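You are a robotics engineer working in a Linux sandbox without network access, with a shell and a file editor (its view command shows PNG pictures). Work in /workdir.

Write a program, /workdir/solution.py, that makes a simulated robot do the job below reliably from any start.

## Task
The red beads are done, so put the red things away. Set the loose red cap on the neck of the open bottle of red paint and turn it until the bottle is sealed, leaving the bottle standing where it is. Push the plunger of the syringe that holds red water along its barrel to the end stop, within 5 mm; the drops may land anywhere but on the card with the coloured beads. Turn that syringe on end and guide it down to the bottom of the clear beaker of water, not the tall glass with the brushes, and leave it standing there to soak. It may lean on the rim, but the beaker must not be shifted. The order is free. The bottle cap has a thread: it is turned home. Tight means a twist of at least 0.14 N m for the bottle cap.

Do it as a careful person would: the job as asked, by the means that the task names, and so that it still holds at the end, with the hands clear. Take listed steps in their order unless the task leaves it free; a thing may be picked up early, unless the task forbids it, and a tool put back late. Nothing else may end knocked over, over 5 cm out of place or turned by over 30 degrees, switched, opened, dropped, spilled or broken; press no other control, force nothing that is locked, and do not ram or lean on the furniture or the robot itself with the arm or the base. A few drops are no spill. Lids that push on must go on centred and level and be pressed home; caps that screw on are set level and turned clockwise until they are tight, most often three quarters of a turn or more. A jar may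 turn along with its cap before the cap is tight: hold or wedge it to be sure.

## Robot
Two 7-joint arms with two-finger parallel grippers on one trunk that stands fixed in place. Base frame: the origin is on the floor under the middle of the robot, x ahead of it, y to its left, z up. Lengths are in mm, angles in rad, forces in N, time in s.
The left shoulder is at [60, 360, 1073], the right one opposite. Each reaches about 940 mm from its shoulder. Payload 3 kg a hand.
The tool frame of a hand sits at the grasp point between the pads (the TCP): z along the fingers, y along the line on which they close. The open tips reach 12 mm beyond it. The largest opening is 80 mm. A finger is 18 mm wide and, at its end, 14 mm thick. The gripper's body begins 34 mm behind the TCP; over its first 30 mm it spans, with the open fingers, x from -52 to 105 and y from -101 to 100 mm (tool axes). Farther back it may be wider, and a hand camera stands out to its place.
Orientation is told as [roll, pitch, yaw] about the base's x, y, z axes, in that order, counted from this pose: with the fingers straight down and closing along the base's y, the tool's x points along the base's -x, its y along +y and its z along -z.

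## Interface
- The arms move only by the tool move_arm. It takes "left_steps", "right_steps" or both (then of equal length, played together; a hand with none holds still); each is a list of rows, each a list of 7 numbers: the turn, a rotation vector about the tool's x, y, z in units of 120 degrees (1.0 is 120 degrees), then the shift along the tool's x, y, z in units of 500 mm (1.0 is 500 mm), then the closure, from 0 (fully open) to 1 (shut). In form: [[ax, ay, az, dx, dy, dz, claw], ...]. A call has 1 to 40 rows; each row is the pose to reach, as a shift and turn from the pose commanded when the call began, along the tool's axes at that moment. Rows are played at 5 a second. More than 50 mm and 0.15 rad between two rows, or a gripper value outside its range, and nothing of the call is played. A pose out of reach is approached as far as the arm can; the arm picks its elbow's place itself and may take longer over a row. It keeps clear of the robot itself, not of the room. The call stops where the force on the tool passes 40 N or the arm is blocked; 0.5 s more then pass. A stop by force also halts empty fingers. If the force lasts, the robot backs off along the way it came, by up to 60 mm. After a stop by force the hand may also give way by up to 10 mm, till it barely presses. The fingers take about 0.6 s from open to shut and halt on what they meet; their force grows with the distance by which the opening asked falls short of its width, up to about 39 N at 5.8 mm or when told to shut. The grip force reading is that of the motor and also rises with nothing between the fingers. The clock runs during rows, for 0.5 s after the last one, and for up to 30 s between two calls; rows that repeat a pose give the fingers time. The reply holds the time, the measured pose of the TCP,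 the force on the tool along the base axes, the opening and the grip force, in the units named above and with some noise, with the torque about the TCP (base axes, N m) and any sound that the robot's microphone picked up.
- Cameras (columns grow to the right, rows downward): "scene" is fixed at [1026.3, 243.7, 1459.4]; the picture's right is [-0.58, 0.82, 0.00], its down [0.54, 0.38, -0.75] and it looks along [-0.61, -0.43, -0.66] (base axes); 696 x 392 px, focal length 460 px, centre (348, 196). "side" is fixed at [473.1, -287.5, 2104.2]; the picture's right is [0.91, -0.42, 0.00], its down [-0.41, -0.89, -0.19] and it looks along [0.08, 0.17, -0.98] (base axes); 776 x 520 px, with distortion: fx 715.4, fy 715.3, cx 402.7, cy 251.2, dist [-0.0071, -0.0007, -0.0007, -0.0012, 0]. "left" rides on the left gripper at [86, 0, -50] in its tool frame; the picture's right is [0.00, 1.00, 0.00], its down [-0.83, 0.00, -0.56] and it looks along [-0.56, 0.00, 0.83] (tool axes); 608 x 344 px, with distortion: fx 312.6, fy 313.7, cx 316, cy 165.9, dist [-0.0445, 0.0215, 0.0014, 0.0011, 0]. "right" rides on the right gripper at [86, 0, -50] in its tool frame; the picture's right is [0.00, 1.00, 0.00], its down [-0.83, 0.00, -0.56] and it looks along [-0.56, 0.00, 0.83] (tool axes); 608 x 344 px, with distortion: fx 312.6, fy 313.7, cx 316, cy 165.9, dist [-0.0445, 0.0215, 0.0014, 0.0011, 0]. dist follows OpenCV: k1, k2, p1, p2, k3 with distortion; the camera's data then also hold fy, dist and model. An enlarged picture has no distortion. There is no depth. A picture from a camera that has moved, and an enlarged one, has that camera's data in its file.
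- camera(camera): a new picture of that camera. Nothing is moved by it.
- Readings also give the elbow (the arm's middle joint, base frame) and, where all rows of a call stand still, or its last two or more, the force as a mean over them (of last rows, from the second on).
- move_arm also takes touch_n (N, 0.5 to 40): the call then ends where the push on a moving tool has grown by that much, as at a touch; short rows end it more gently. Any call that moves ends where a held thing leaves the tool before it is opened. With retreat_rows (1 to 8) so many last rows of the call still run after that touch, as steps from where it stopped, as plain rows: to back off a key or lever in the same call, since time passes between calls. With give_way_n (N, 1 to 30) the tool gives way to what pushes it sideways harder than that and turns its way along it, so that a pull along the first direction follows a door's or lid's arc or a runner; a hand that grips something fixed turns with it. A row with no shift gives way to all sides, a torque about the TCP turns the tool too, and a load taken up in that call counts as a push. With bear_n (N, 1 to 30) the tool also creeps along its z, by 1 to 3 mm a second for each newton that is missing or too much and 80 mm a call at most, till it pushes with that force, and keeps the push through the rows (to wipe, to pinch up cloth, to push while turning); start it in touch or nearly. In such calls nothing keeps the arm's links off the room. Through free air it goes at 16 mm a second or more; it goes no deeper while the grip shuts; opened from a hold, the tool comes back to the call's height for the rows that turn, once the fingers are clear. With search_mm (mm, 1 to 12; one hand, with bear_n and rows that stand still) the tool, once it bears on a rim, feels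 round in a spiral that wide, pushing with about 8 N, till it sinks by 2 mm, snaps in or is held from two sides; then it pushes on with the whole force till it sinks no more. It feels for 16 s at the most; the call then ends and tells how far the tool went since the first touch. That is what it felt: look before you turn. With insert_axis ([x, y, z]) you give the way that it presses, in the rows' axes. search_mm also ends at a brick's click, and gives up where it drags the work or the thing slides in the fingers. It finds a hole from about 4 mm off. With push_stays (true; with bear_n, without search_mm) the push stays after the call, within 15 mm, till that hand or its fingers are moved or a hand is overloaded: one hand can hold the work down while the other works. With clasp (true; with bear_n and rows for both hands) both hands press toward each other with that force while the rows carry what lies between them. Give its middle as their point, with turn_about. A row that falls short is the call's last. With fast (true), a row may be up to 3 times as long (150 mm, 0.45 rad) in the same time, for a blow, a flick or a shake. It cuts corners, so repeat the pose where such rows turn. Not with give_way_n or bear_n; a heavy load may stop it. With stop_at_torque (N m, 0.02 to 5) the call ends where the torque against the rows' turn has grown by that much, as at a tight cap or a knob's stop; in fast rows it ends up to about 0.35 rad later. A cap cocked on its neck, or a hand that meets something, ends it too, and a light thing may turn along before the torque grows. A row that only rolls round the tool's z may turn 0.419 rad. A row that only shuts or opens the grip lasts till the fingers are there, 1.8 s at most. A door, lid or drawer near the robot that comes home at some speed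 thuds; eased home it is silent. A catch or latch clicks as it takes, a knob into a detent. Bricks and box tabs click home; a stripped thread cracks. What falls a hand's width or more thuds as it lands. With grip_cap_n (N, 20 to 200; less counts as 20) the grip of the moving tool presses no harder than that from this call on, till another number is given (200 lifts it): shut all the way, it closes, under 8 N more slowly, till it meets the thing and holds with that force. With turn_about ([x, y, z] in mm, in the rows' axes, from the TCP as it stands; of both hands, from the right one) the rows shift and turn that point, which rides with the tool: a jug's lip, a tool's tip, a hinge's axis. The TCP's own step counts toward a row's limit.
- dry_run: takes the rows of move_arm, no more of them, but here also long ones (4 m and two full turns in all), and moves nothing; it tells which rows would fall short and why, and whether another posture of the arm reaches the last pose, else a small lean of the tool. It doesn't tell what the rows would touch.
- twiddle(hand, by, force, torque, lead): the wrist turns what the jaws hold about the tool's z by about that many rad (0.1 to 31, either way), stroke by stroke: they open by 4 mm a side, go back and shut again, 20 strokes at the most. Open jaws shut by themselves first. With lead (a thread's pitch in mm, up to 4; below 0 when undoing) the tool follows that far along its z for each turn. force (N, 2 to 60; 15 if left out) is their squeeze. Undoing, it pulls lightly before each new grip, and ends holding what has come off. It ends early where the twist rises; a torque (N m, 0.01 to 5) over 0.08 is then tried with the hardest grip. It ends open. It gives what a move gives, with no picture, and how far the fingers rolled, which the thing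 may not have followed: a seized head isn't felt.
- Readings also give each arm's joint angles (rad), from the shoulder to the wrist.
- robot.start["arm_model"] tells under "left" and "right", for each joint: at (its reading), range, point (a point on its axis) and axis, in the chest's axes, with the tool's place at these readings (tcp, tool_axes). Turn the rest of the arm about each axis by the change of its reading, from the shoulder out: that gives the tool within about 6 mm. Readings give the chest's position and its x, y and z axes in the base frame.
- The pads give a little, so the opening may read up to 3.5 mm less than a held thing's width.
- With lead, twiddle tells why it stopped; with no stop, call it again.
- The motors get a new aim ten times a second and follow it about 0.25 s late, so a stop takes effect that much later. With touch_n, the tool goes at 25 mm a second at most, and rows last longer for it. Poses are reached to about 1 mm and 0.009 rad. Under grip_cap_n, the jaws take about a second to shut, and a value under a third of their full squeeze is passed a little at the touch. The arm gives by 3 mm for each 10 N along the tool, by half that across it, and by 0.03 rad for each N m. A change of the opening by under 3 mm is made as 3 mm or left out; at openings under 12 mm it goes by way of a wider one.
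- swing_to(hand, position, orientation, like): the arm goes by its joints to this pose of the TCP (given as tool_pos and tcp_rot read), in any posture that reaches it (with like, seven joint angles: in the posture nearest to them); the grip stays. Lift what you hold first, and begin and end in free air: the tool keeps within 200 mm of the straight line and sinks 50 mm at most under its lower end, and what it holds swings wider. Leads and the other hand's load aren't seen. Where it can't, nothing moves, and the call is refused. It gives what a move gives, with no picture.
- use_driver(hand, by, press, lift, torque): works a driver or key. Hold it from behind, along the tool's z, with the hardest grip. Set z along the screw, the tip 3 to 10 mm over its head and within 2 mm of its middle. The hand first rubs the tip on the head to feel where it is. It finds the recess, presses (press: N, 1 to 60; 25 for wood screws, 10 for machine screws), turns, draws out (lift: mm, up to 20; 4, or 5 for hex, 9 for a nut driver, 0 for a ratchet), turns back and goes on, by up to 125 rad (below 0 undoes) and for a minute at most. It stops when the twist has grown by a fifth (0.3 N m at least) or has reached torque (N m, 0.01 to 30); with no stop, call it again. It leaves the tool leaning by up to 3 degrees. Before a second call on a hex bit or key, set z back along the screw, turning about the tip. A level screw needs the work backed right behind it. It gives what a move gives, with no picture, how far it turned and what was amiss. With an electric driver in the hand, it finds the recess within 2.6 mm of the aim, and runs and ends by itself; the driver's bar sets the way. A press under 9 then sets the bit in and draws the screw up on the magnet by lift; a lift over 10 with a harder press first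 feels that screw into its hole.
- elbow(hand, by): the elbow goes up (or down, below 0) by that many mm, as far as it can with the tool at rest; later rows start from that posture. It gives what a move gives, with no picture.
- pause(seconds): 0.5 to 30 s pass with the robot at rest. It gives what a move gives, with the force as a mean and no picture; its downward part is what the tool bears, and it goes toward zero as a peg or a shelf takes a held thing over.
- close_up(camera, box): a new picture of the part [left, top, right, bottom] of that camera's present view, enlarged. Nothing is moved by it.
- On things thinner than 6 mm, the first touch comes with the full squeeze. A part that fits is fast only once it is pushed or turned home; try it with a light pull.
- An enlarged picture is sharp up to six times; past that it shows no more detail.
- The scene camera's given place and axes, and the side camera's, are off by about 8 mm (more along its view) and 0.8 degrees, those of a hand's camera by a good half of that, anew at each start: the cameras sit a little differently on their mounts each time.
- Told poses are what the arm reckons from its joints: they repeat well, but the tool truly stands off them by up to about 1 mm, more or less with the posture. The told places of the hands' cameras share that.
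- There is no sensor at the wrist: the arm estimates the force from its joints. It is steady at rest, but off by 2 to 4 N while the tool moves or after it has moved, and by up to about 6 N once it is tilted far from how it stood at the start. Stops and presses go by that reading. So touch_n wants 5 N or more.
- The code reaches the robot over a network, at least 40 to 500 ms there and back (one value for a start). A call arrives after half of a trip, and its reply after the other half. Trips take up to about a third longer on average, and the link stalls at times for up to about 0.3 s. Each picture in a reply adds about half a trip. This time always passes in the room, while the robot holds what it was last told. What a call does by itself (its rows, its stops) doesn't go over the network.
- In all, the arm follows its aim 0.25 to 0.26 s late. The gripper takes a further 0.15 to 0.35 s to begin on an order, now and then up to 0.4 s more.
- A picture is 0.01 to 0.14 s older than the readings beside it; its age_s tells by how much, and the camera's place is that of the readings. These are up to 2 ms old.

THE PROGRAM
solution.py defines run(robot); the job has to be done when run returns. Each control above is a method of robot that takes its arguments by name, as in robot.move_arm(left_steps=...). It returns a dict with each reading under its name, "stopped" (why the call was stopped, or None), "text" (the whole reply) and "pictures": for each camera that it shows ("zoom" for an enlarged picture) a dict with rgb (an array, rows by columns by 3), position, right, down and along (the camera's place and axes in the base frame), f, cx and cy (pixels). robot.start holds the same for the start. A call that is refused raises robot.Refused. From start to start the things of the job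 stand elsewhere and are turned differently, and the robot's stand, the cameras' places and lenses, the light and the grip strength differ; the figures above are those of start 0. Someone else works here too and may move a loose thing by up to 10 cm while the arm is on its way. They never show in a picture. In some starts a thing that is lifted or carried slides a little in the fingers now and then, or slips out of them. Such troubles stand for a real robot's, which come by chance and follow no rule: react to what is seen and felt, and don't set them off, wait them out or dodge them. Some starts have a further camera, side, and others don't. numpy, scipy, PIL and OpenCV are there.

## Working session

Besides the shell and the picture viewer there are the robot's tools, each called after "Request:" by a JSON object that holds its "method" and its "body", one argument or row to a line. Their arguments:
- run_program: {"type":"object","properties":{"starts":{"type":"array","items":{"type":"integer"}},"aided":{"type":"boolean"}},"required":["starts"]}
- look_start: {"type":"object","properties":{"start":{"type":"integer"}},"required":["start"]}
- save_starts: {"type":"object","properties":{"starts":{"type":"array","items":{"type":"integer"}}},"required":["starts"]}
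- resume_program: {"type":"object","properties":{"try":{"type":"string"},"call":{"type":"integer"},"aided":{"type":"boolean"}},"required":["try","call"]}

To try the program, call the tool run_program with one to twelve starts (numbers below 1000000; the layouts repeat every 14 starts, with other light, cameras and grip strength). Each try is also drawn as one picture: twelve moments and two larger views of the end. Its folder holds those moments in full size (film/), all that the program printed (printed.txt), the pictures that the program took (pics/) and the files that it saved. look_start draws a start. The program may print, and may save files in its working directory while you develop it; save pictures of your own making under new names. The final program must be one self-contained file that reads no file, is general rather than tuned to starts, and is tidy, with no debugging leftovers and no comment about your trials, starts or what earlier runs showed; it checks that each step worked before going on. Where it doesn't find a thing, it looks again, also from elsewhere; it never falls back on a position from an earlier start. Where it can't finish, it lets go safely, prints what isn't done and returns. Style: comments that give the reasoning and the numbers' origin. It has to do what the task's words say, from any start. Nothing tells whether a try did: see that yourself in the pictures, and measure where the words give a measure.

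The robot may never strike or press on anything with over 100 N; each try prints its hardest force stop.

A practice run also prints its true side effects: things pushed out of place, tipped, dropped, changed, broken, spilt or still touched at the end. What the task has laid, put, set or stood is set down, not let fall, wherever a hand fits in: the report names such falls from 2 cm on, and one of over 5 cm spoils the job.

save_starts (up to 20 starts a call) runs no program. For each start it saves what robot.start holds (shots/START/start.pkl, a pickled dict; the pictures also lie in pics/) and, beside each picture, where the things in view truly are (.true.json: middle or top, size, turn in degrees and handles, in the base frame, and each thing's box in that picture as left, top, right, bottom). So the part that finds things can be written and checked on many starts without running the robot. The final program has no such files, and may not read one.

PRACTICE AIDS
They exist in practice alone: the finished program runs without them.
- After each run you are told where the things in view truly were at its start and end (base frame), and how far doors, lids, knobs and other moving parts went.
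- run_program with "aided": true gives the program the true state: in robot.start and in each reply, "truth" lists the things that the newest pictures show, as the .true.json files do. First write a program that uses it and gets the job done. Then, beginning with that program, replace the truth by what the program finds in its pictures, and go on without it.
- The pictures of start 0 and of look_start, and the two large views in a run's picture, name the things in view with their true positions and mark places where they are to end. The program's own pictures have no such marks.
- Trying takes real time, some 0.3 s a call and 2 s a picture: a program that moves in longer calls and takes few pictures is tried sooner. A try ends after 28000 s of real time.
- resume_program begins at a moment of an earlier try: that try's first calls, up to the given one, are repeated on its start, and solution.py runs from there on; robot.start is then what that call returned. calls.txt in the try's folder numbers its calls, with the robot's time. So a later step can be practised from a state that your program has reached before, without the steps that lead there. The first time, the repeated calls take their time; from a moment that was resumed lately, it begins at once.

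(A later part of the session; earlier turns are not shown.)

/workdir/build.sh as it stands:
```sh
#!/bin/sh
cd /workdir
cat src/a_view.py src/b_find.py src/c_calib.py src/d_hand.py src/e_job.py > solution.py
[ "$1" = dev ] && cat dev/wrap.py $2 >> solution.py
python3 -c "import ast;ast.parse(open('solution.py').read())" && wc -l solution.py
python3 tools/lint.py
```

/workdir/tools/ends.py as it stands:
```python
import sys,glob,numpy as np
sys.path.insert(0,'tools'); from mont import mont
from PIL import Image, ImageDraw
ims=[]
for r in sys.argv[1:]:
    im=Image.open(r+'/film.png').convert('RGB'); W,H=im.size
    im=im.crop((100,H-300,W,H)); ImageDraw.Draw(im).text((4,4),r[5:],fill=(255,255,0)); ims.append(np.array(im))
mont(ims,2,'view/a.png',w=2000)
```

Request:
{"method": "run_program", "body": {
  "starts": [1031,1015,1012],
  "aided": true
}}

```text
start 1031: the program ran to its end; ended at 448 s after 286 calls; force stops 0; side effects: none; picture: runs/034_start1031/film.png
truly, at the start (base frame, mm): bottle of red watercolour middle [640.0, -289.0, 815.0], turned -30.0 degrees; blue-hub syringe plunger middle [650.0, -94.0, 767.0], slid to 30.6 (shut 0.0, open 53.0); blue-hub syringe middle [650.0, -156.0, 765.0], turned 0.0 degrees; lab beaker middle [616.0, 133.0, 807.0], turned -80.0 degrees; bottle cap middle [570.0, -250.0, 768.0], turned -90.0 degrees
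truly, at the end (base frame, mm): bottle of red watercolour middle [642.0, -287.0, 815.0], turned -31.0 degrees; blue-hub syringe plunger middle [591.0, 139.0, 851.0], slid to 1.3 (shut 0.0, open 53.0); blue-hub syringe middle [598.0, 138.0, 819.0], turned -22.0 degrees; lab beaker middle [616.0, 133.0, 807.0], turned -80.0 degrees; bottle cap middle [642.0, -287.0, 866.0], turned -63.0 degrees
truly, parts that move: blue-hub syringe plunger slides from 0 (shut) to 53 (open) mm: 30.6 at the start, -0 to 30.6 on the way, 1.3 at the end; green-hub syringe plunger slides from 0 (shut) to 53 (open) mm: -0 at the start, -0 to -0 on the way, -0 at the end; yellow-hub syringe plunger slides from 0 (shut) to 53 (open) mm: 25.5 at the start, 25.5 to 25.5 on the way, 25.5 at the end
look z [1145, 1094, 1104, 1094, 1093] sought ['beaker', 'bottle', 'cap', 'syringe'] seen ['beaker', 'bottle', 'cap', 'syringe']  syringe 0.64
look z [980] sought ['beaker', 'bottle'] seen ['bottle'] 
look z [980] sought ['beaker', 'bottle', 'cap'] seen ['cap'] 
look z [980] sought ['beaker', 'bottle', 'cap'] seen ['cap'] 
The cap is tight after 264 degrees.
look z [1096, 1044, 1055, 1045, 1043] sought ['beaker', 'bottle', 'cap', 'syringe'] seen ['beaker', 'bottle', 'syringe']  syringe 0.90
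look z [1146, 1096, 1104, 1095, 1094] sought ['beaker', 'bottle', 'cap', 'syringe'] seen ['beaker', 'bottle', 'syringe']  syringe 0.56
look z [979] sought ['beaker', 'bottle', 'syringe'] seen ['syringe']  syringe 0.88
The plunger meets its stop -0.1 mm from where it is due.
look z [1094, 1063, 1064, 1063, 1092] sought ['beaker', 'bottle', 'cap', 'syringe'] seen ['beaker', 'bottle']  syringe 0.29
look z [1063] sought ['beaker', 'bottle'] seen ['beaker']

start 1015: the program ran to its end; ended at 421 s after 281 calls; force stops 0; side effects: none; picture: runs/034_start1015/film.png
truly, at the start (base frame, mm): bottle of red watercolour middle [563.0, -3.0, 815.0], turned 153.0 degrees; blue-hub syringe plunger middle [700.0, 6.0, 767.0], slid to 30.6 (shut 0.0, open 53.0); blue-hub syringe middle [700.0, -56.0, 765.0], turned 0.0 degrees; lab beaker middle [645.0, 124.0, 807.0], turned 66.0 degrees; bottle cap middle [620.0, -150.0, 768.0], turned -90.0 degrees; green-hub syringe middle [819.0, -244.0, 765.0], turned 176.0 degrees; green-hub syringe plunger middle [817.0, -276.0, 766.0], slid to -0.0 (shut 0.0, open 53.0)
truly, at the end (base frame, mm): bottle of red watercolour middle [564.0, -1.0, 815.0], turned 152.0 degrees; blue-hub syringe plunger middle [622.0, 137.0, 852.0], slid to 1.7 (shut 0.0, open 53.0); blue-hub syringe middle [628.0, 134.0, 819.0], turned -22.0 degrees; lab beaker middle [645.0, 124.0, 807.0], turned 66.0 degrees
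truly, parts that move: blue-hub syringe plunger slides from 0 (shut) to 53 (open) mm: 30.6 at the start, -0 to 30.6 on the way, 1.7 at the end; green-hub syringe plunger slides from 0 (shut) to 53 (open) mm: -0 at the start, -0 to -0 on the way, -0 at the end; yellow-hub syringe plunger slides from 0 (shut) to 53 (open) mm: 25.5 at the start, 25.5 to 25.5 on the way, 25.5 at the end
look z [1153, 1102, 1110, 1102, 1100] sought ['beaker', 'bottle', 'cap', 'syringe'] seen ['beaker', 'bottle', 'cap', 'syringe']  syringe 0.55
look z [987] sought ['beaker', 'bottle'] seen ['bottle'] 
look z [988] sought ['beaker', 'bottle', 'cap'] seen ['bottle', 'cap'] 
The cap is tight after 264 degrees.
look z [1101, 1052, 1060, 1050, 1049] sought ['beaker', 'bottle', 'cap', 'syringe'] seen ['beaker', 'bottle', 'syringe']  syringe 0.79
look z [1152, 1100, 1110, 1100, 1099] sought ['beaker', 'bottle', 'cap', 'syringe'] seen ['beaker', 'bottle', 'syringe']  syringe 0.49
look z [985] sought ['beaker', 'bottle', 'syringe'] seen ['syringe']  syringe 0.96
The plunger meets its stop +0.6 mm from where it is due.
look z [1101, 1068, 1069, 1068, 1097] sought ['beaker', 'bottle', 'cap', 'syringe'] seen ['beaker', 'bottle']  syringe 0.25
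look z [1069] sought ['beaker', 'bottle'] seen ['beaker', 'bottle']

start 1012: the program ran to its end; ended at 346 s after 269 calls; force stops 0; side effects: none; picture: runs/034_start1012/film.png
truly, at the start (base frame, mm): bottle of red watercolour middle [790.0, -318.0, 815.0], turned 109.0 degrees; blue-hub syringe plunger middle [750.0, 6.0, 767.0], slid to 30.6 (shut 0.0, open 53.0); blue-hub syringe middle [750.0, -56.0, 765.0], turned 0.0 degrees; lab beaker middle [772.0, 360.0, 807.0], turned -81.0 degrees; bottle cap middle [670.0, -150.0, 768.0], turned -90.0 degrees
truly, at the end (base frame, mm): bottle of red watercolour middle [790.0, -319.0, 815.0], turned 106.0 degrees; blue-hub syringe plunger middle [747.0, 356.0, 851.0], slid to 1.8 (shut 0.0, open 53.0); blue-hub syringe middle [755.0, 357.0, 818.0], turned 0.0 degrees; lab beaker middle [772.0, 360.0, 807.0], turned -81.0 degrees; bottle cap middle [790.0, -319.0, 866.0], turned -167.0 degrees
truly, parts that move: blue-hub syringe plunger slides from 0 (shut) to 53 (open) mm: 30.6 at the start, -0 to 30.6 on the way, 1.8 at the end; green-hub syringe plunger slides from 0 (shut) to 53 (open) mm: -0 at the start, -0 to -0 on the way, -0 at the end; yellow-hub syringe plunger slides from 0 (shut) to 53 (open) mm: 25.5 at the start, 25.5 to 25.5 on the way, 25.5 at the end
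look z [1146, 1097, 1106, 1097, 1093] sought ['beaker', 'bottle', 'cap', 'syringe'] seen ['beaker', 'bottle', 'cap', 'syringe']  syringe 0.64
look z [979] sought ['beaker', 'bottle'] seen ['bottle'] 
look z [981] sought ['beaker', 'bottle', 'cap'] seen ['cap'] 
The cap is tight after 264 degrees.
look z [1094, 1045, 1055, 1045, 1043] sought ['beaker', 'bottle', 'cap', 'syringe'] seen ['beaker', 'bottle', 'cap', 'syringe']  syringe 1.06
look z [1145, 1096, 1104, 1094, 1092] sought ['beaker', 'bottle', 'cap', 'syringe'] seen ['beaker', 'bottle', 'syringe']  syringe 0.45
look z [982] sought ['beaker', 'bottle', 'syringe'] seen ['syringe']  syringe 1.08
The plunger meets its stop +0.4 mm from where it is due.
look z [1094, 1062, 1063, 1061, 1090] sought ['beaker', 'bottle', 'cap', 'syringe'] seen ['beaker', 'bottle']  syringe 0.32
look z [1064] sought ['beaker', 'bottle'] seen ['beaker']
```

```bash
cd /workdir && for s in 1012 1015; do grep -E "plu\(|grasp|stand_in_beaker>open" runs/034_start$s/log.txt | sed -E 's/ (l|r) \[.* w([0-9.]+)/ w\2/; s/syr\([^)]*\)//; s/\{.*(plu\()/\1/' | cut -c1-130 | tail -24; echo; done
```

```text
1 t1.8 close_bottle>require>survey>park>travel>send w79.9    bot(790,-318,815,109,0) plu(30.6,)  bea(772,360,807,-81,0) cap(670,-1
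47 t66.8 close_bottle>take>pick>grasp>shut>send w26.7   
214 t247.6 _soak2>soak_syringe>take>pick>grasp>shut>send w9.2    
221 t264.2 _soak2>soak_syringe>empty_syringe>touch>send w0.0 plu(-0.0,) 
227 t269.9 _soak2>soak_syringe>hand_over>grasp>shut>send w11.9    
230 t276.5 _soak2>soak_syringe>_stand2>park>travel>send w36.2    plu(0.1,)
232 t280.2 _soak2>soak_syringe>_stand2>survey>park>travel>send w11.9    plu(0.2,) 
233 t283.0 _soak2>soak_syringe>_stand2>survey>look_from>travel>send w11.9    plu(0.3,) 
235 t286.1 _soak2>soak_syringe>_stand2>survey>look_from>travel>send w11.9    plu(0.4,) 
237 t288.4 _soak2>soak_syringe>_stand2>survey>look_from>travel>send w11.9    plu(0.5,) 
239 t290.7 _soak2>soak_syringe>_stand2>survey>look_from>travel>send w11.9    plu(0.4,) 
241 t293.8 _soak2>soak_syringe>_stand2>survey>look_from>travel>send w11.9    plu(0.5,) 
243 t297.1 _soak2>soak_syringe>_stand2>survey>park>travel>send w11.6    plu(1.5,) 
262 t331.4 _soak2>soak_syringe>_stand2>stand_in_beaker>open>send w70.5    plu(1.8,) 

1 t2.6 close_bottle>require>survey>park>travel>send w80.1    bot(563,-3,815,153,0) plu(30.6,)  bea(645,124,807,66,0) cap(620,-150,
53 t84.5 close_bottle>take>pick>grasp>shut>send w26.8   
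130 t170.8 close_bottle>tighten>regrip>grasp>shut>send w26.6    bot(563,-4,815,153,0) cap(563,-4,866,-105,0)
225 t310.5 _soak2>soak_syringe>take>pick>grasp>shut>send w9.2   
233 t331.2 _soak2>soak_syringe>empty_syringe>touch>send w0.0 plu(-0.0,) 
239 t338.1 _soak2>soak_syringe>hand_over>grasp>shut>send w12.1   
244 t349.1 _soak2>soak_syringe>_stand2>survey>park>travel>send w12.1    plu(0.2,) 
247 t354.7 _soak2>soak_syringe>_stand2>survey>look_from>travel>send w12.1    plu(0.4,) 
255 t367.4 _soak2>soak_syringe>_stand2>survey>park>travel>send w12.1    plu(1.1,) 
267 t394.3 _soak2>soak_syringe>_stand2>find>look_from>travel>send w12.1    plu(1.5,) 
274 t404.8 _soak2>soak_syringe>_stand2>stand_in_beaker>open>send w70.2    plu(1.7,) 
```

```bash
cd /workdir && ./build.sh && grep -c "_Spy\|truth" solution.py; tail -8 solution.py
```

```text
1420 solution.py
undefined set() set() unused set() long []
0


def run(robot):
    job = Job(robot)
    job.attempt(job.close_bottle)
    job.attempt(job.soak_syringe)
    for what in job.undone.values():
        print(f"Not done: {what}.")
```

Request:
{"method": "run_program", "body": {
  "starts": [1032,1033,1034,1035,1036,1037,1038,1039,1040,1041,1042,1043],
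  "aided": false
}}

```text
start 1032: the program ran to its end; ended at 239 s after 195 calls; force stops 0; side effects: none; picture: runs/035_start1032/film.png
truly, at the start (base frame, mm): bottle of red watercolour middle [837.0, -151.0, 815.0], turned 1.0 degrees; blue-hub syringe plunger middle [650.0, -44.0, 767.0], slid to 30.6 (shut 0.0, open 53.0); blue-hub syringe middle [650.0, -106.0, 765.0], turned 0.0 degrees; lab beaker middle [600.0, 356.0, 807.0], turned 94.0 degrees; bottle cap middle [570.0, -200.0, 768.0], turned -90.0 degrees
truly, at the end (base frame, mm): bottle of red watercolour middle [837.0, -151.0, 815.0], turned 0.0 degrees; blue-hub syringe plunger middle [575.0, 355.0, 849.0], slid to 0.1 (shut 0.0, open 53.0); blue-hub syringe middle [583.0, 356.0, 818.0], turned 0.0 degrees; lab beaker middle [600.0, 356.0, 807.0], turned 94.0 degrees
truly, parts that move: blue-hub syringe plunger slides from 0 (shut) to 53 (open) mm: 30.6 at the start, -0 to 30.6 on the way, 0.1 at the end; green-hub syringe plunger slides from 0 (shut) to 53 (open) mm: -0 at the start, -0 to -0 on the way, -0 at the end; yellow-hub syringe plunger slides from 0 (shut) to 53 (open) mm: 25.5 at the start, 25.5 to 25.5 on the way, 25.5 at the end
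The cap is tight after 264 degrees.
The plunger meets its stop +0.5 mm from where it is due.

start 1033: the program ran to its end; ended at 283 s after 187 calls; force stops 0; side effects: none; picture: runs/035_start1033/film.png
truly, at the start (base frame, mm): bottle of red watercolour middle [598.0, -390.0, 815.0], turned -78.0 degrees; blue-hub syringe plunger middle [700.0, -44.0, 767.0], slid to 30.6 (shut 0.0, open 53.0); blue-hub syringe middle [700.0, -106.0, 765.0], turned 0.0 degrees; lab beaker middle [582.0, 118.0, 807.0], turned -20.0 degrees; bottle cap middle [620.0, -200.0, 768.0], turned -90.0 degrees
truly, at the end (base frame, mm): bottle of red watercolour middle [598.0, -390.0, 815.0], turned -80.0 degrees; blue-hub syringe plunger middle [557.0, 127.0, 849.0], slid to -0.0 (shut 0.0, open 53.0); blue-hub syringe middle [565.0, 124.0, 818.0], turned -24.0 degrees; lab beaker middle [582.0, 118.0, 807.0], turned -20.0 degrees; bottle cap middle [598.0, -390.0, 866.0], turned -169.0 degrees
truly, parts that move: blue-hub syringe plunger slides from 0 (shut) to 53 (open) mm: 30.6 at the start, -0 to 30.6 on the way, -0 at the end; green-hub syringe plunger slides from 0 (shut) to 53 (open) mm: -0 at the start, -0 to -0 on the way, -0 at the end; yellow-hub syringe plunger slides from 0 (shut) to 53 (open) mm: 25.5 at the start, 25.5 to 25.5 on the way, 25.5 at the end
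The cap is tight after 264 degrees.
The plunger meets its stop +0.2 mm from where it is due.

start 1034: the program ran to its end; ended at 256 s after 202 calls; force stops 0; side effects: none; picture: runs/035_start1034/film.png
truly, at the start (base frame, mm): bottle of red watercolour middle [660.0, -435.0, 815.0], turned -143.0 degrees; blue-hub syringe plunger middle [650.0, -94.0, 767.0], slid to 30.6 (shut 0.0, open 53.0); blue-hub syringe middle [650.0, -156.0, 765.0], turned 0.0 degrees; lab beaker middle [556.0, 6.0, 807.0], turned -141.0 degrees; bottle cap middle [570.0, -250.0, 768.0], turned -90.0 degrees; green-hub syringe plunger middle [767.0, -376.0, 766.0], slid to -0.0 (shut 0.0, open 53.0); green-hub syringe middle [769.0, -344.0, 765.0], turned 176.0 degrees
truly, at the end (base frame, mm): bottle of red watercolour middle [662.0, -433.0, 815.0], turned -146.0 degrees; blue-hub syringe plunger middle [531.0, 14.0, 850.0], slid to 0.3 (shut 0.0, open 53.0); blue-hub syringe middle [536.0, 10.0, 819.0], turned -35.0 degrees; lab beaker middle [556.0, 6.0, 807.0], turned -141.0 degrees; bottle cap middle [662.0, -433.0, 866.0], turned -172.0 degrees
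truly, parts that move: blue-hub syringe plunger slides from 0 (shut) to 53 (open) mm: 30.6 at the start, -0 to 30.6 on the way, 0.3 at the end; green-hub syringe plunger slides from 0 (shut) to 53 (open) mm: -0 at the start, -0 to -0 on the way, -0 at the end; yellow-hub syringe plunger slides from 0 (shut) to 53 (open) mm: 25.5 at the start, 25.5 to 25.5 on the way, 25.5 at the end
The cap is tight after 264 degrees.
The plunger meets its stop +1.4 mm from where it is due.

start 1035: the program ran to its end; ended at 218 s after 185 calls; force stops 0; side effects: none; picture: runs/035_start1035/film.png
truly, at the start (base frame, mm): bottle of red watercolour middle [744.0, 23.0, 815.0], turned 41.0 degrees; blue-hub syringe plunger middle [650.0, -44.0, 767.0], slid to 30.6 (shut 0.0, open 53.0); blue-hub syringe middle [650.0, -106.0, 765.0], turned 0.0 degrees; lab beaker middle [570.0, 130.0, 807.0], turned 26.0 degrees; bottle cap middle [570.0, -200.0, 768.0], turned -90.0 degrees; green-hub syringe middle [769.0, -294.0, 765.0], turned 176.0 degrees; green-hub syringe plunger middle [767.0, -326.0, 766.0], slid to -0.0 (shut 0.0, open 53.0); innermost cup of the lying stack middle [915.0, 217.0, 790.0], turned -148.0 degrees; stacked paper cup middle [918.0, 213.0, 789.0], turned 40.0 degrees; stacked paper cup middle [921.0, 208.0, 788.0], turned 19.0 degrees; stacked paper cup middle [924.0, 204.0, 787.0], turned -155.0 degrees; stacked paper cup middle [927.0, 199.0, 787.0], turned -140.0 degrees; stacked paper cup middle [930.0, 195.0, 786.0], turned 66.0 degrees; stacked paper cup middle [933.0, 190.0, 785.0], turned 34.0 degrees; needle guard middle [803.0, -260.0, 765.0], turned -177.0 degrees; yellow-hub syringe middle [805.0, -299.0,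 765.0], turned -177.0 degrees
truly, at the end (base frame, mm): bottle of red watercolour middle [742.0, 21.0, 815.0], turned 42.0 degrees; blue-hub syringe plunger middle [550.0, 143.0, 850.0], slid to 0.2 (shut 0.0, open 53.0); blue-hub syringe middle [555.0, 140.0, 819.0], turned -23.0 degrees; lab beaker middle [570.0, 130.0, 807.0], turned 26.0 degrees
truly, parts that move: blue-hub syringe plunger slides from 0 (shut) to 53 (open) mm: 30.6 at the start, -0 to 30.6 on the way, 0.2 at the end; green-hub syringe plunger slides from 0 (shut) to 53 (open) mm: -0 at the start, -0 to -0 on the way, -0 at the end; yellow-hub syringe plunger slides from 0 (shut) to 53 (open) mm: 25.5 at the start, 25.5 to 25.5 on the way, 25.5 at the end
The cap is tight after 260 degrees.
The plunger meets its stop +1.8 mm from where it is due.

start 1036: the program ran to its end; ended at 207 s after 181 calls; force stops 0; side effects: none; picture: runs/035_start1036/film.png
truly, at the start (base frame, mm): bottle of red watercolour middle [626.0, -417.0, 815.0], turned 133.0 degrees; blue-hub syringe plunger middle [750.0, -44.0, 767.0], slid to 30.6 (shut 0.0, open 53.0); blue-hub syringe middle [750.0, -106.0, 765.0], turned 0.0 degrees; lab beaker middle [688.0, 85.0, 807.0], turned 160.0 degrees
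truly, at the end (base frame, mm): bottle of red watercolour middle [626.0, -418.0, 815.0], turned 130.0 degrees; blue-hub syringe plunger middle [663.0, 97.0, 849.0], slid to 0.0 (shut 0.0, open 53.0); blue-hub syringe middle [670.0, 93.0, 818.0], turned -24.0 degrees; lab beaker middle [688.0, 85.0, 807.0], turned 160.0 degrees; bottle cap middle [626.0, -418.0, 866.0], turned -175.0 degrees
truly, parts that move: blue-hub syringe plunger slides from 0 (shut) to 53 (open) mm: 30.6 at the start, -0 to 30.6 on the way, 0 at the end; green-hub syringe plunger slides from 0 (shut) to 53 (open) mm: -0 at the start, -0 to -0 on the way, -0 at the end; yellow-hub syringe plunger slides from 0 (shut) to 53 (open) mm: 25.5 at the start, 25.5 to 25.5 on the way, 25.5 at the end
The cap is tight after 267 degrees.
The plunger meets its stop +0.5 mm from where it is due.

start 1037: the program ran to its end; ended at 279 s after 178 calls; force stops 0; side effects: none; picture: runs/035_start1037/film.png
truly, at the start (base frame, mm): bottle of red watercolour middle [556.0, -128.0, 815.0], turned -175.0 degrees; blue-hub syringe plunger middle [700.0, -94.0, 767.0], slid to 30.6 (shut 0.0, open 53.0); blue-hub syringe middle [700.0, -156.0, 765.0], turned 0.0 degrees; lab beaker middle [615.0, 105.0, 807.0], turned 70.0 degrees; bottle cap middle [620.0, -250.0, 768.0], turned -90.0 degrees; innermost cup of the lying stack middle [965.0, 167.0, 790.0], turned -148.0 degrees; stacked paper cup middle [968.0, 163.0, 789.0], turned 40.0 degrees; stacked paper cup middle [971.0, 158.0, 788.0], turned 19.0 degrees; stacked paper cup middle [974.0, 154.0, 787.0], turned -155.0 degrees; stacked paper cup middle [977.0, 149.0, 787.0], turned -140.0 degrees; stacked paper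 cup middle [980.0, 145.0, 786.0], turned 66.0 degrees; stacked paper cup middle [983.0, 140.0, 785.0], turned 34.0 degrees; scalloped card middle [942.0, -15.0, 761.0], turned -115.0 degrees
truly, at the end (base frame, mm): bottle of red watercolour middle [557.0, -127.0, 815.0], turned -177.0 degrees; blue-hub syringe plunger middle [592.0, 116.0, 849.0], slid to -0.0 (shut 0.0, open 53.0); blue-hub syringe middle [600.0, 113.0, 818.0], turned -24.0 degrees; lab beaker middle [615.0, 105.0, 807.0], turned 70.0 degrees; bottle cap middle [557.0, -127.0, 866.0], turned -119.0 degrees
truly, parts that move: blue-hub syringe plunger slides from 0 (shut) to 53 (open) mm: 30.6 at the start, -0 to 30.6 on the way, -0 at the end; green-hub syringe plunger slides from 0 (shut) to 53 (open) mm: -0 at the start, -0 to -0 on the way, -0 at the end; yellow-hub syringe plunger slides from 0 (shut) to 53 (open) mm: 25.5 at the start, 25.5 to 25.5 on the way, 25.5 at the end
The cap is tight after 263 degrees.
The plunger meets its stop -0.2 mm from where it is due.

start 1038: the program ran to its end; ended at 304 s after 213 calls; force stops 0; side effects: none; picture: runs/035_start1038/film.png
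truly, at the start (base frame, mm): bottle of red watercolour middle [789.0, -104.0, 815.0], turned 125.0 degrees; blue-hub syringe plunger middle [700.0, -94.0, 767.0], slid to 30.6 (shut 0.0, open 53.0); blue-hub syringe middle [700.0, -156.0, 765.0], turned 0.0 degrees; lab beaker middle [729.0, 98.0, 807.0], turned -41.0 degrees; bottle cap middle [620.0, -250.0, 768.0], turned -90.0 degrees; green-hub syringe middle [819.0, -344.0, 765.0], turned 176.0 degrees; green-hub syringe plunger middle [817.0, -376.0, 766.0], slid to -0.0 (shut 0.0, open 53.0); needle guard middle [853.0, -310.0, 765.0], turned -177.0 degrees; yellow-hub syringe middle [855.0, -349.0, 765.0], turned -177.0 degrees; yellow-hub syringe plunger middle [858.0, -406.0, 767.0], slid to 25.5 (shut 0.0, open 53.0); needle guard middle [822.0, -519.0, 763.0], turned -20.0 degrees
truly, at the end (base frame, mm): bottle of red watercolour middle [792.0, -104.0, 815.0], turned 123.0 degrees; blue-hub syringe plunger middle [707.0, 109.0, 849.0], slid to 0.3 (shut 0.0, open 53.0); blue-hub syringe middle [714.0, 106.0, 818.0], turned -21.0 degrees; lab beaker middle [729.0, 98.0, 807.0], turned -41.0 degrees
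truly, parts that move: blue-hub syringe plunger slides from 0 (shut) to 53 (open) mm: 30.6 at the start, -0 to 30.6 on the way, 0.3 at the end; green-hub syringe plunger slides from 0 (shut) to 53 (open) mm: -0 at the start, -0 to -0 on the way, -0 at the end; yellow-hub syringe plunger slides from 0 (shut) to 53 (open) mm: 25.5 at the start, 25.5 to 25.5 on the way, 25.5 at the end
The cap is tight after 262 degrees.
The plunger meets its stop +0.1 mm from where it is due.

start 1039: the program ran to its end; ended at 236 s after 184 calls; force stops 0; side effects: none; picture: runs/035_start1039/film.png
truly, at the start (base frame, mm): bottle of red watercolour middle [550.0, -338.0, 815.0], turned -95.0 degrees; blue-hub syringe plunger middle [650.0, -44.0, 767.0], slid to 30.6 (shut 0.0, open 53.0); blue-hub syringe middle [650.0, -106.0, 765.0], turned 0.0 degrees; lab beaker middle [637.0, 237.0, 807.0], turned -156.0 degrees; bottle cap middle [570.0, -200.0, 768.0], turned -90.0 degrees; innermost cup of the lying stack middle [915.0, 217.0, 790.0], turned -148.0 degrees; scalloped card middle [892.0, 35.0, 761.0], turned -115.0 degrees; stacked paper cup middle [918.0, 213.0, 789.0], turned 40.0 degrees; stacked paper cup middle [921.0, 208.0, 788.0], turned 19.0 degrees; stacked paper cup middle [924.0, 204.0, 787.0], turned -155.0 degrees; stacked paper cup middle [927.0, 199.0, 787.0], turned -140.0 degrees; stacked paper cup middle [930.0, 195.0, 786.0], turned 66.0 degrees; stacked paper cup middle [933.0, 190.0, 785.0], turned 34.0 degrees; green-hub syringe plunger middle [767.0, -326.0, 766.0], slid to -0.0 (shut 0.0, open 53.0); green-hub syringe middle [769.0, -294.0, 765.0], turned 176.0 degrees
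truly, at the end (base frame, mm): bottle of red watercolour middle [550.0, -338.0, 815.0], turned -100.0 degrees; blue-hub syringe plunger middle [610.0, 240.0, 849.0], slid to 0.1 (shut 0.0, open 53.0); blue-hub syringe middle [617.0, 239.0, 819.0], turned -12.0 degrees; lab beaker middle [637.0, 237.0, 807.0], turned -156.0 degrees; bottle cap middle [550.0, -338.0, 866.0], turned 178.0 degrees
truly, parts that move: blue-hub syringe plunger slides from 0 (shut) to 53 (open) mm: 30.6 at the start, -0 to 30.6 on the way, 0.1 at the end; green-hub syringe plunger slides from 0 (shut) to 53 (open) mm: -0 at the start, -0 to -0 on the way, -0 at the end; yellow-hub syringe plunger slides from 0 (shut) to 53 (open) mm: 25.5 at the start, 25.5 to 25.5 on the way, 25.5 at the end
The cap is tight after 267 degrees.
The plunger meets its stop +0.2 mm from where it is due.

start 1040: the program ran to its end; ended at 248 s after 187 calls; force stops 0; side effects: none; picture: runs/035_start1040/film.png
truly, at the start (base frame, mm): bottle of red watercolour middle [790.0, -318.0, 815.0], turned 109.0 degrees; blue-hub syringe plunger middle [750.0, 6.0, 767.0], slid to 30.6 (shut 0.0, open 53.0); blue-hub syringe middle [750.0, -56.0, 765.0], turned 0.0 degrees; lab beaker middle [772.0, 360.0, 807.0], turned -81.0 degrees; bottle cap middle [670.0, -150.0, 768.0], turned -90.0 degrees
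truly, at the end (base frame, mm): bottle of red watercolour middle [790.0, -318.0, 815.0], turned 106.0 degrees; blue-hub syringe plunger middle [747.0, 353.0, 850.0], slid to -0.0 (shut 0.0, open 53.0); blue-hub syringe middle [753.0, 355.0, 819.0], turned -1.0 degrees; lab beaker middle [772.0, 360.0, 807.0], turned -81.0 degrees; bottle cap middle [790.0, -318.0, 866.0], turned -167.0 degrees
truly, parts that move: blue-hub syringe plunger slides from 0 (shut) to 53 (open) mm: 30.6 at the start, -0 to 30.6 on the way, -0 at the end; green-hub syringe plunger slides from 0 (shut) to 53 (open) mm: -0 at the start, -0 to -0 on the way, -0 at the end; yellow-hub syringe plunger slides from 0 (shut) to 53 (open) mm: 25.5 at the start, 25.5 to 25.5 on the way, 25.5 at the end
The cap is tight after 265 degrees.
The plunger meets its stop -0.3 mm from where it is due.

start 1041: the program ran to its end; ended at 236 s after 186 calls; force stops 0; side effects: none; picture: runs/035_start1041/film.png
truly, at the start (base frame, mm): bottle of red watercolour middle [724.0, -438.0, 815.0], turned 120.0 degrees; blue-hub syringe plunger middle [700.0, -44.0, 767.0], slid to 30.6 (shut 0.0, open 53.0); blue-hub syringe middle [700.0, -106.0, 765.0], turned 0.0 degrees; lab beaker middle [563.0, 18.0, 807.0], turned 94.0 degrees; bottle cap middle [620.0, -200.0, 768.0], turned -90.0 degrees
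truly, at the end (base frame, mm): bottle of red watercolour middle [726.0, -438.0, 815.0], turned 117.0 degrees; blue-hub syringe plunger middle [545.0, 36.0, 849.0], slid to 0.0 (shut 0.0, open 53.0); blue-hub syringe middle [551.0, 31.0, 818.0], turned -34.0 degrees; lab beaker middle [563.0, 18.0, 807.0], turned 94.0 degrees; bottle cap middle [726.0, -438.0, 866.0], turned -175.0 degrees
truly, parts that move: blue-hub syringe plunger slides from 0 (shut) to 53 (open) mm: 30.6 at the start, -0 to 30.6 on the way, 0 at the end; green-hub syringe plunger slides from 0 (shut) to 53 (open) mm: -0 at the start, -0 to -0 on the way, -0 at the end; yellow-hub syringe plunger slides from 0 (shut) to 53 (open) mm: 25.5 at the start, 25.5 to 25.5 on the way, 25.5 at the end
The cap is tight after 263 degrees.
The plunger meets its stop -0.3 mm from where it is due.

start 1042: the program ran to its end; ended at 241 s after 187 calls; force stops 0; side effects: none; picture: runs/035_start1042/film.png
truly, at the start (base frame, mm): bottle of red watercolour middle [785.0, -408.0, 815.0], turned -171.0 degrees; blue-hub syringe plunger middle [750.0, -44.0, 767.0], slid to 30.6 (shut 0.0, open 53.0); blue-hub syringe middle [750.0, -106.0, 765.0], turned 0.0 degrees; lab beaker middle [798.0, 225.0, 807.0], turned 148.0 degrees; bottle cap middle [670.0, -200.0, 768.0], turned -90.0 degrees
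truly, at the end (base frame, mm): bottle of red watercolour middle [787.0, -409.0, 815.0], turned -173.0 degrees; blue-hub syringe plunger middle [774.0, 214.0, 851.0], slid to 0.2 (shut 0.0, open 53.0); blue-hub syringe middle [779.0, 217.0, 819.0], turned -18.0 degrees; lab beaker middle [799.0, 225.0, 807.0], turned 148.0 degrees; bottle cap middle [787.0, -409.0, 866.0], turned -173.0 degrees
truly, parts that move: blue-hub syringe plunger slides from 0 (shut) to 53 (open) mm: 30.6 at the start, -0 to 30.6 on the way, 0.2 at the end; green-hub syringe plunger slides from 0 (shut) to 53 (open) mm: -0 at the start, -0 to -0 on the way, -0 at the end; yellow-hub syringe plunger slides from 0 (shut) to 53 (open) mm: 25.5 at the start, 25.5 to 25.5 on the way, 25.5 at the end
The cap is tight after 265 degrees.
The plunger meets its stop +1.5 mm from where it is due.

start 1043: the program ran to its end; ended at 218 s after 184 calls; force stops 0; side effects: none; picture: runs/035_start1043/film.png
truly, at the start (base frame, mm): bottle of red watercolour middle [563.0, -3.0, 815.0], turned 153.0 degrees; blue-hub syringe plunger middle [700.0, 6.0, 767.0], slid to 30.6 (shut 0.0, open 53.0); blue-hub syringe middle [700.0, -56.0, 765.0], turned 0.0 degrees; lab beaker middle [645.0, 124.0, 807.0], turned 66.0 degrees; bottle cap middle [620.0, -150.0, 768.0], turned -90.0 degrees; green-hub syringe middle [819.0, -244.0, 765.0], turned 176.0 degrees; green-hub syringe plunger middle [817.0, -276.0, 766.0], slid to -0.0 (shut 0.0, open 53.0); needle guard middle [853.0, -210.0, 765.0], turned -177.0 degrees; yellow-hub syringe middle [855.0, -249.0, 765.0], turned -177.0 degrees; yellow-hub syringe plunger middle [858.0, -306.0, 767.0], slid to 25.5 (shut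 0.0, open 53.0)
truly, at the end (base frame, mm): bottle of red watercolour middle [563.0, -2.0, 815.0], turned 150.0 degrees; blue-hub syringe plunger middle [623.0, 137.0, 849.0], slid to -0.0 (shut 0.0, open 53.0); blue-hub syringe middle [629.0, 133.0, 818.0], turned -20.0 degrees; lab beaker middle [645.0, 124.0, 807.0], turned 66.0 degrees
truly, parts that move: blue-hub syringe plunger slides from 0 (shut) to 53 (open) mm: 30.6 at the start, -0 to 30.6 on the way, -0 at the end; green-hub syringe plunger slides from 0 (shut) to 53 (open) mm: -0 at the start, -0 to -0 on the way, -0 at the end; yellow-hub syringe plunger slides from 0 (shut) to 53 (open) mm: 25.5 at the start, 25.5 to 25.5 on the way, 25.5 at the end
The cap is tight after 261 degrees.
The plunger meets its stop +0.1 mm from where it is due.
```

```bash
cd /workdir && python3 tools/ends.py runs/035_start*; cat runs/035_start*/printed.txt | grep -c -E "Trouble|Not done|shifted"; cmp solution.py runs/035_start1043/solution.py && echo same file
```

```text
0
same file
```

View /workdir/view/a.png

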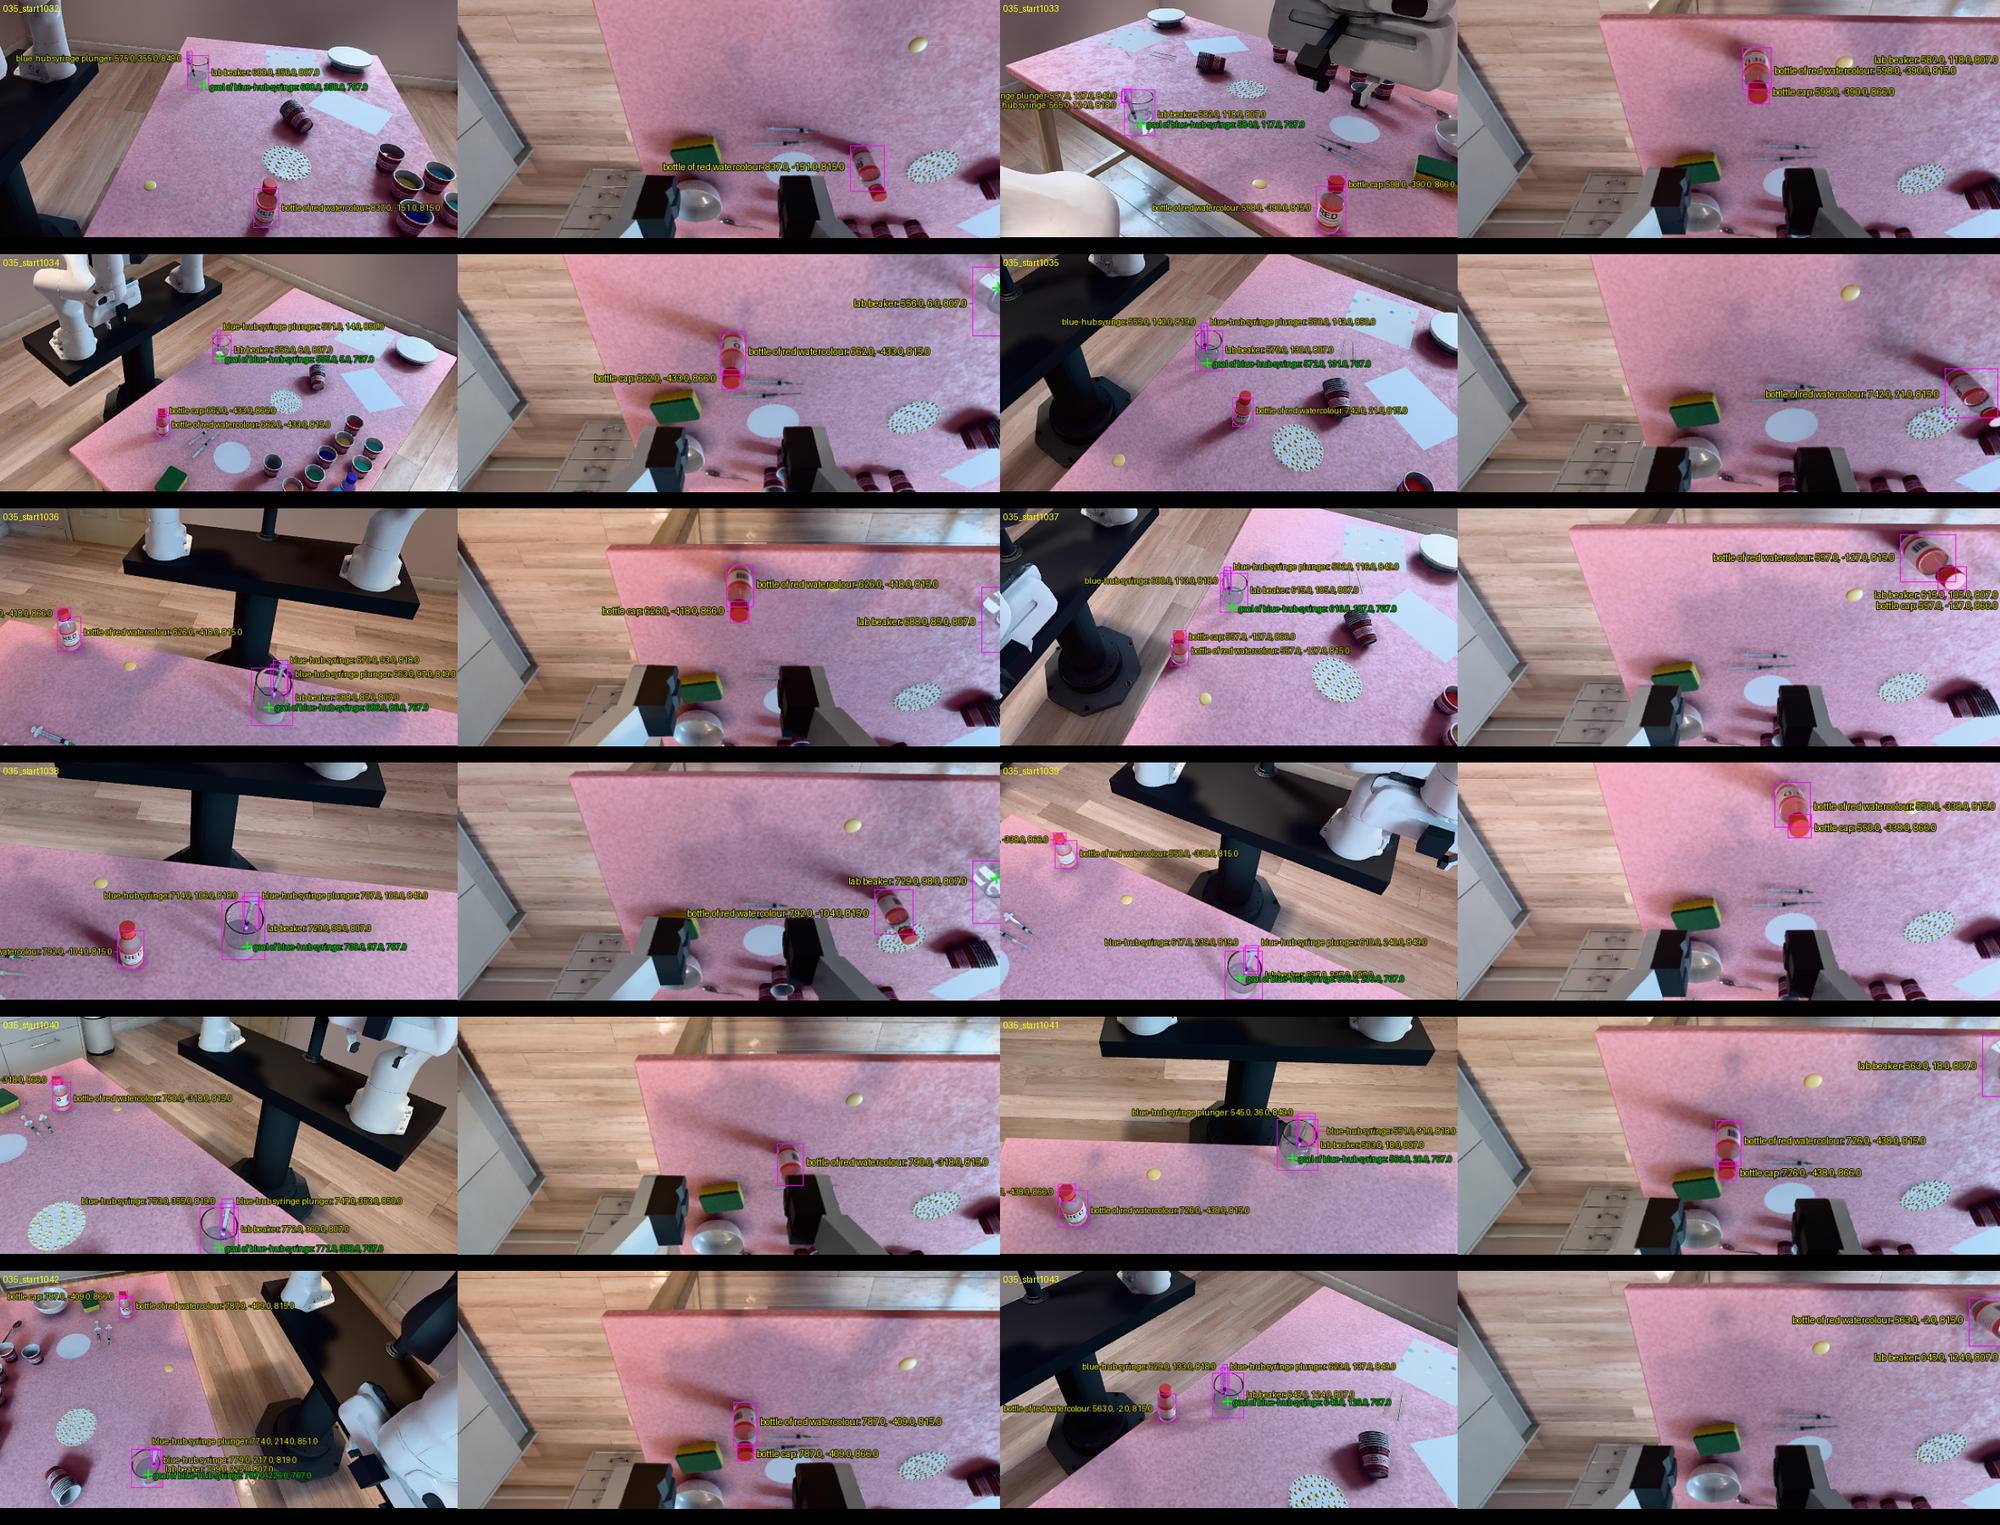

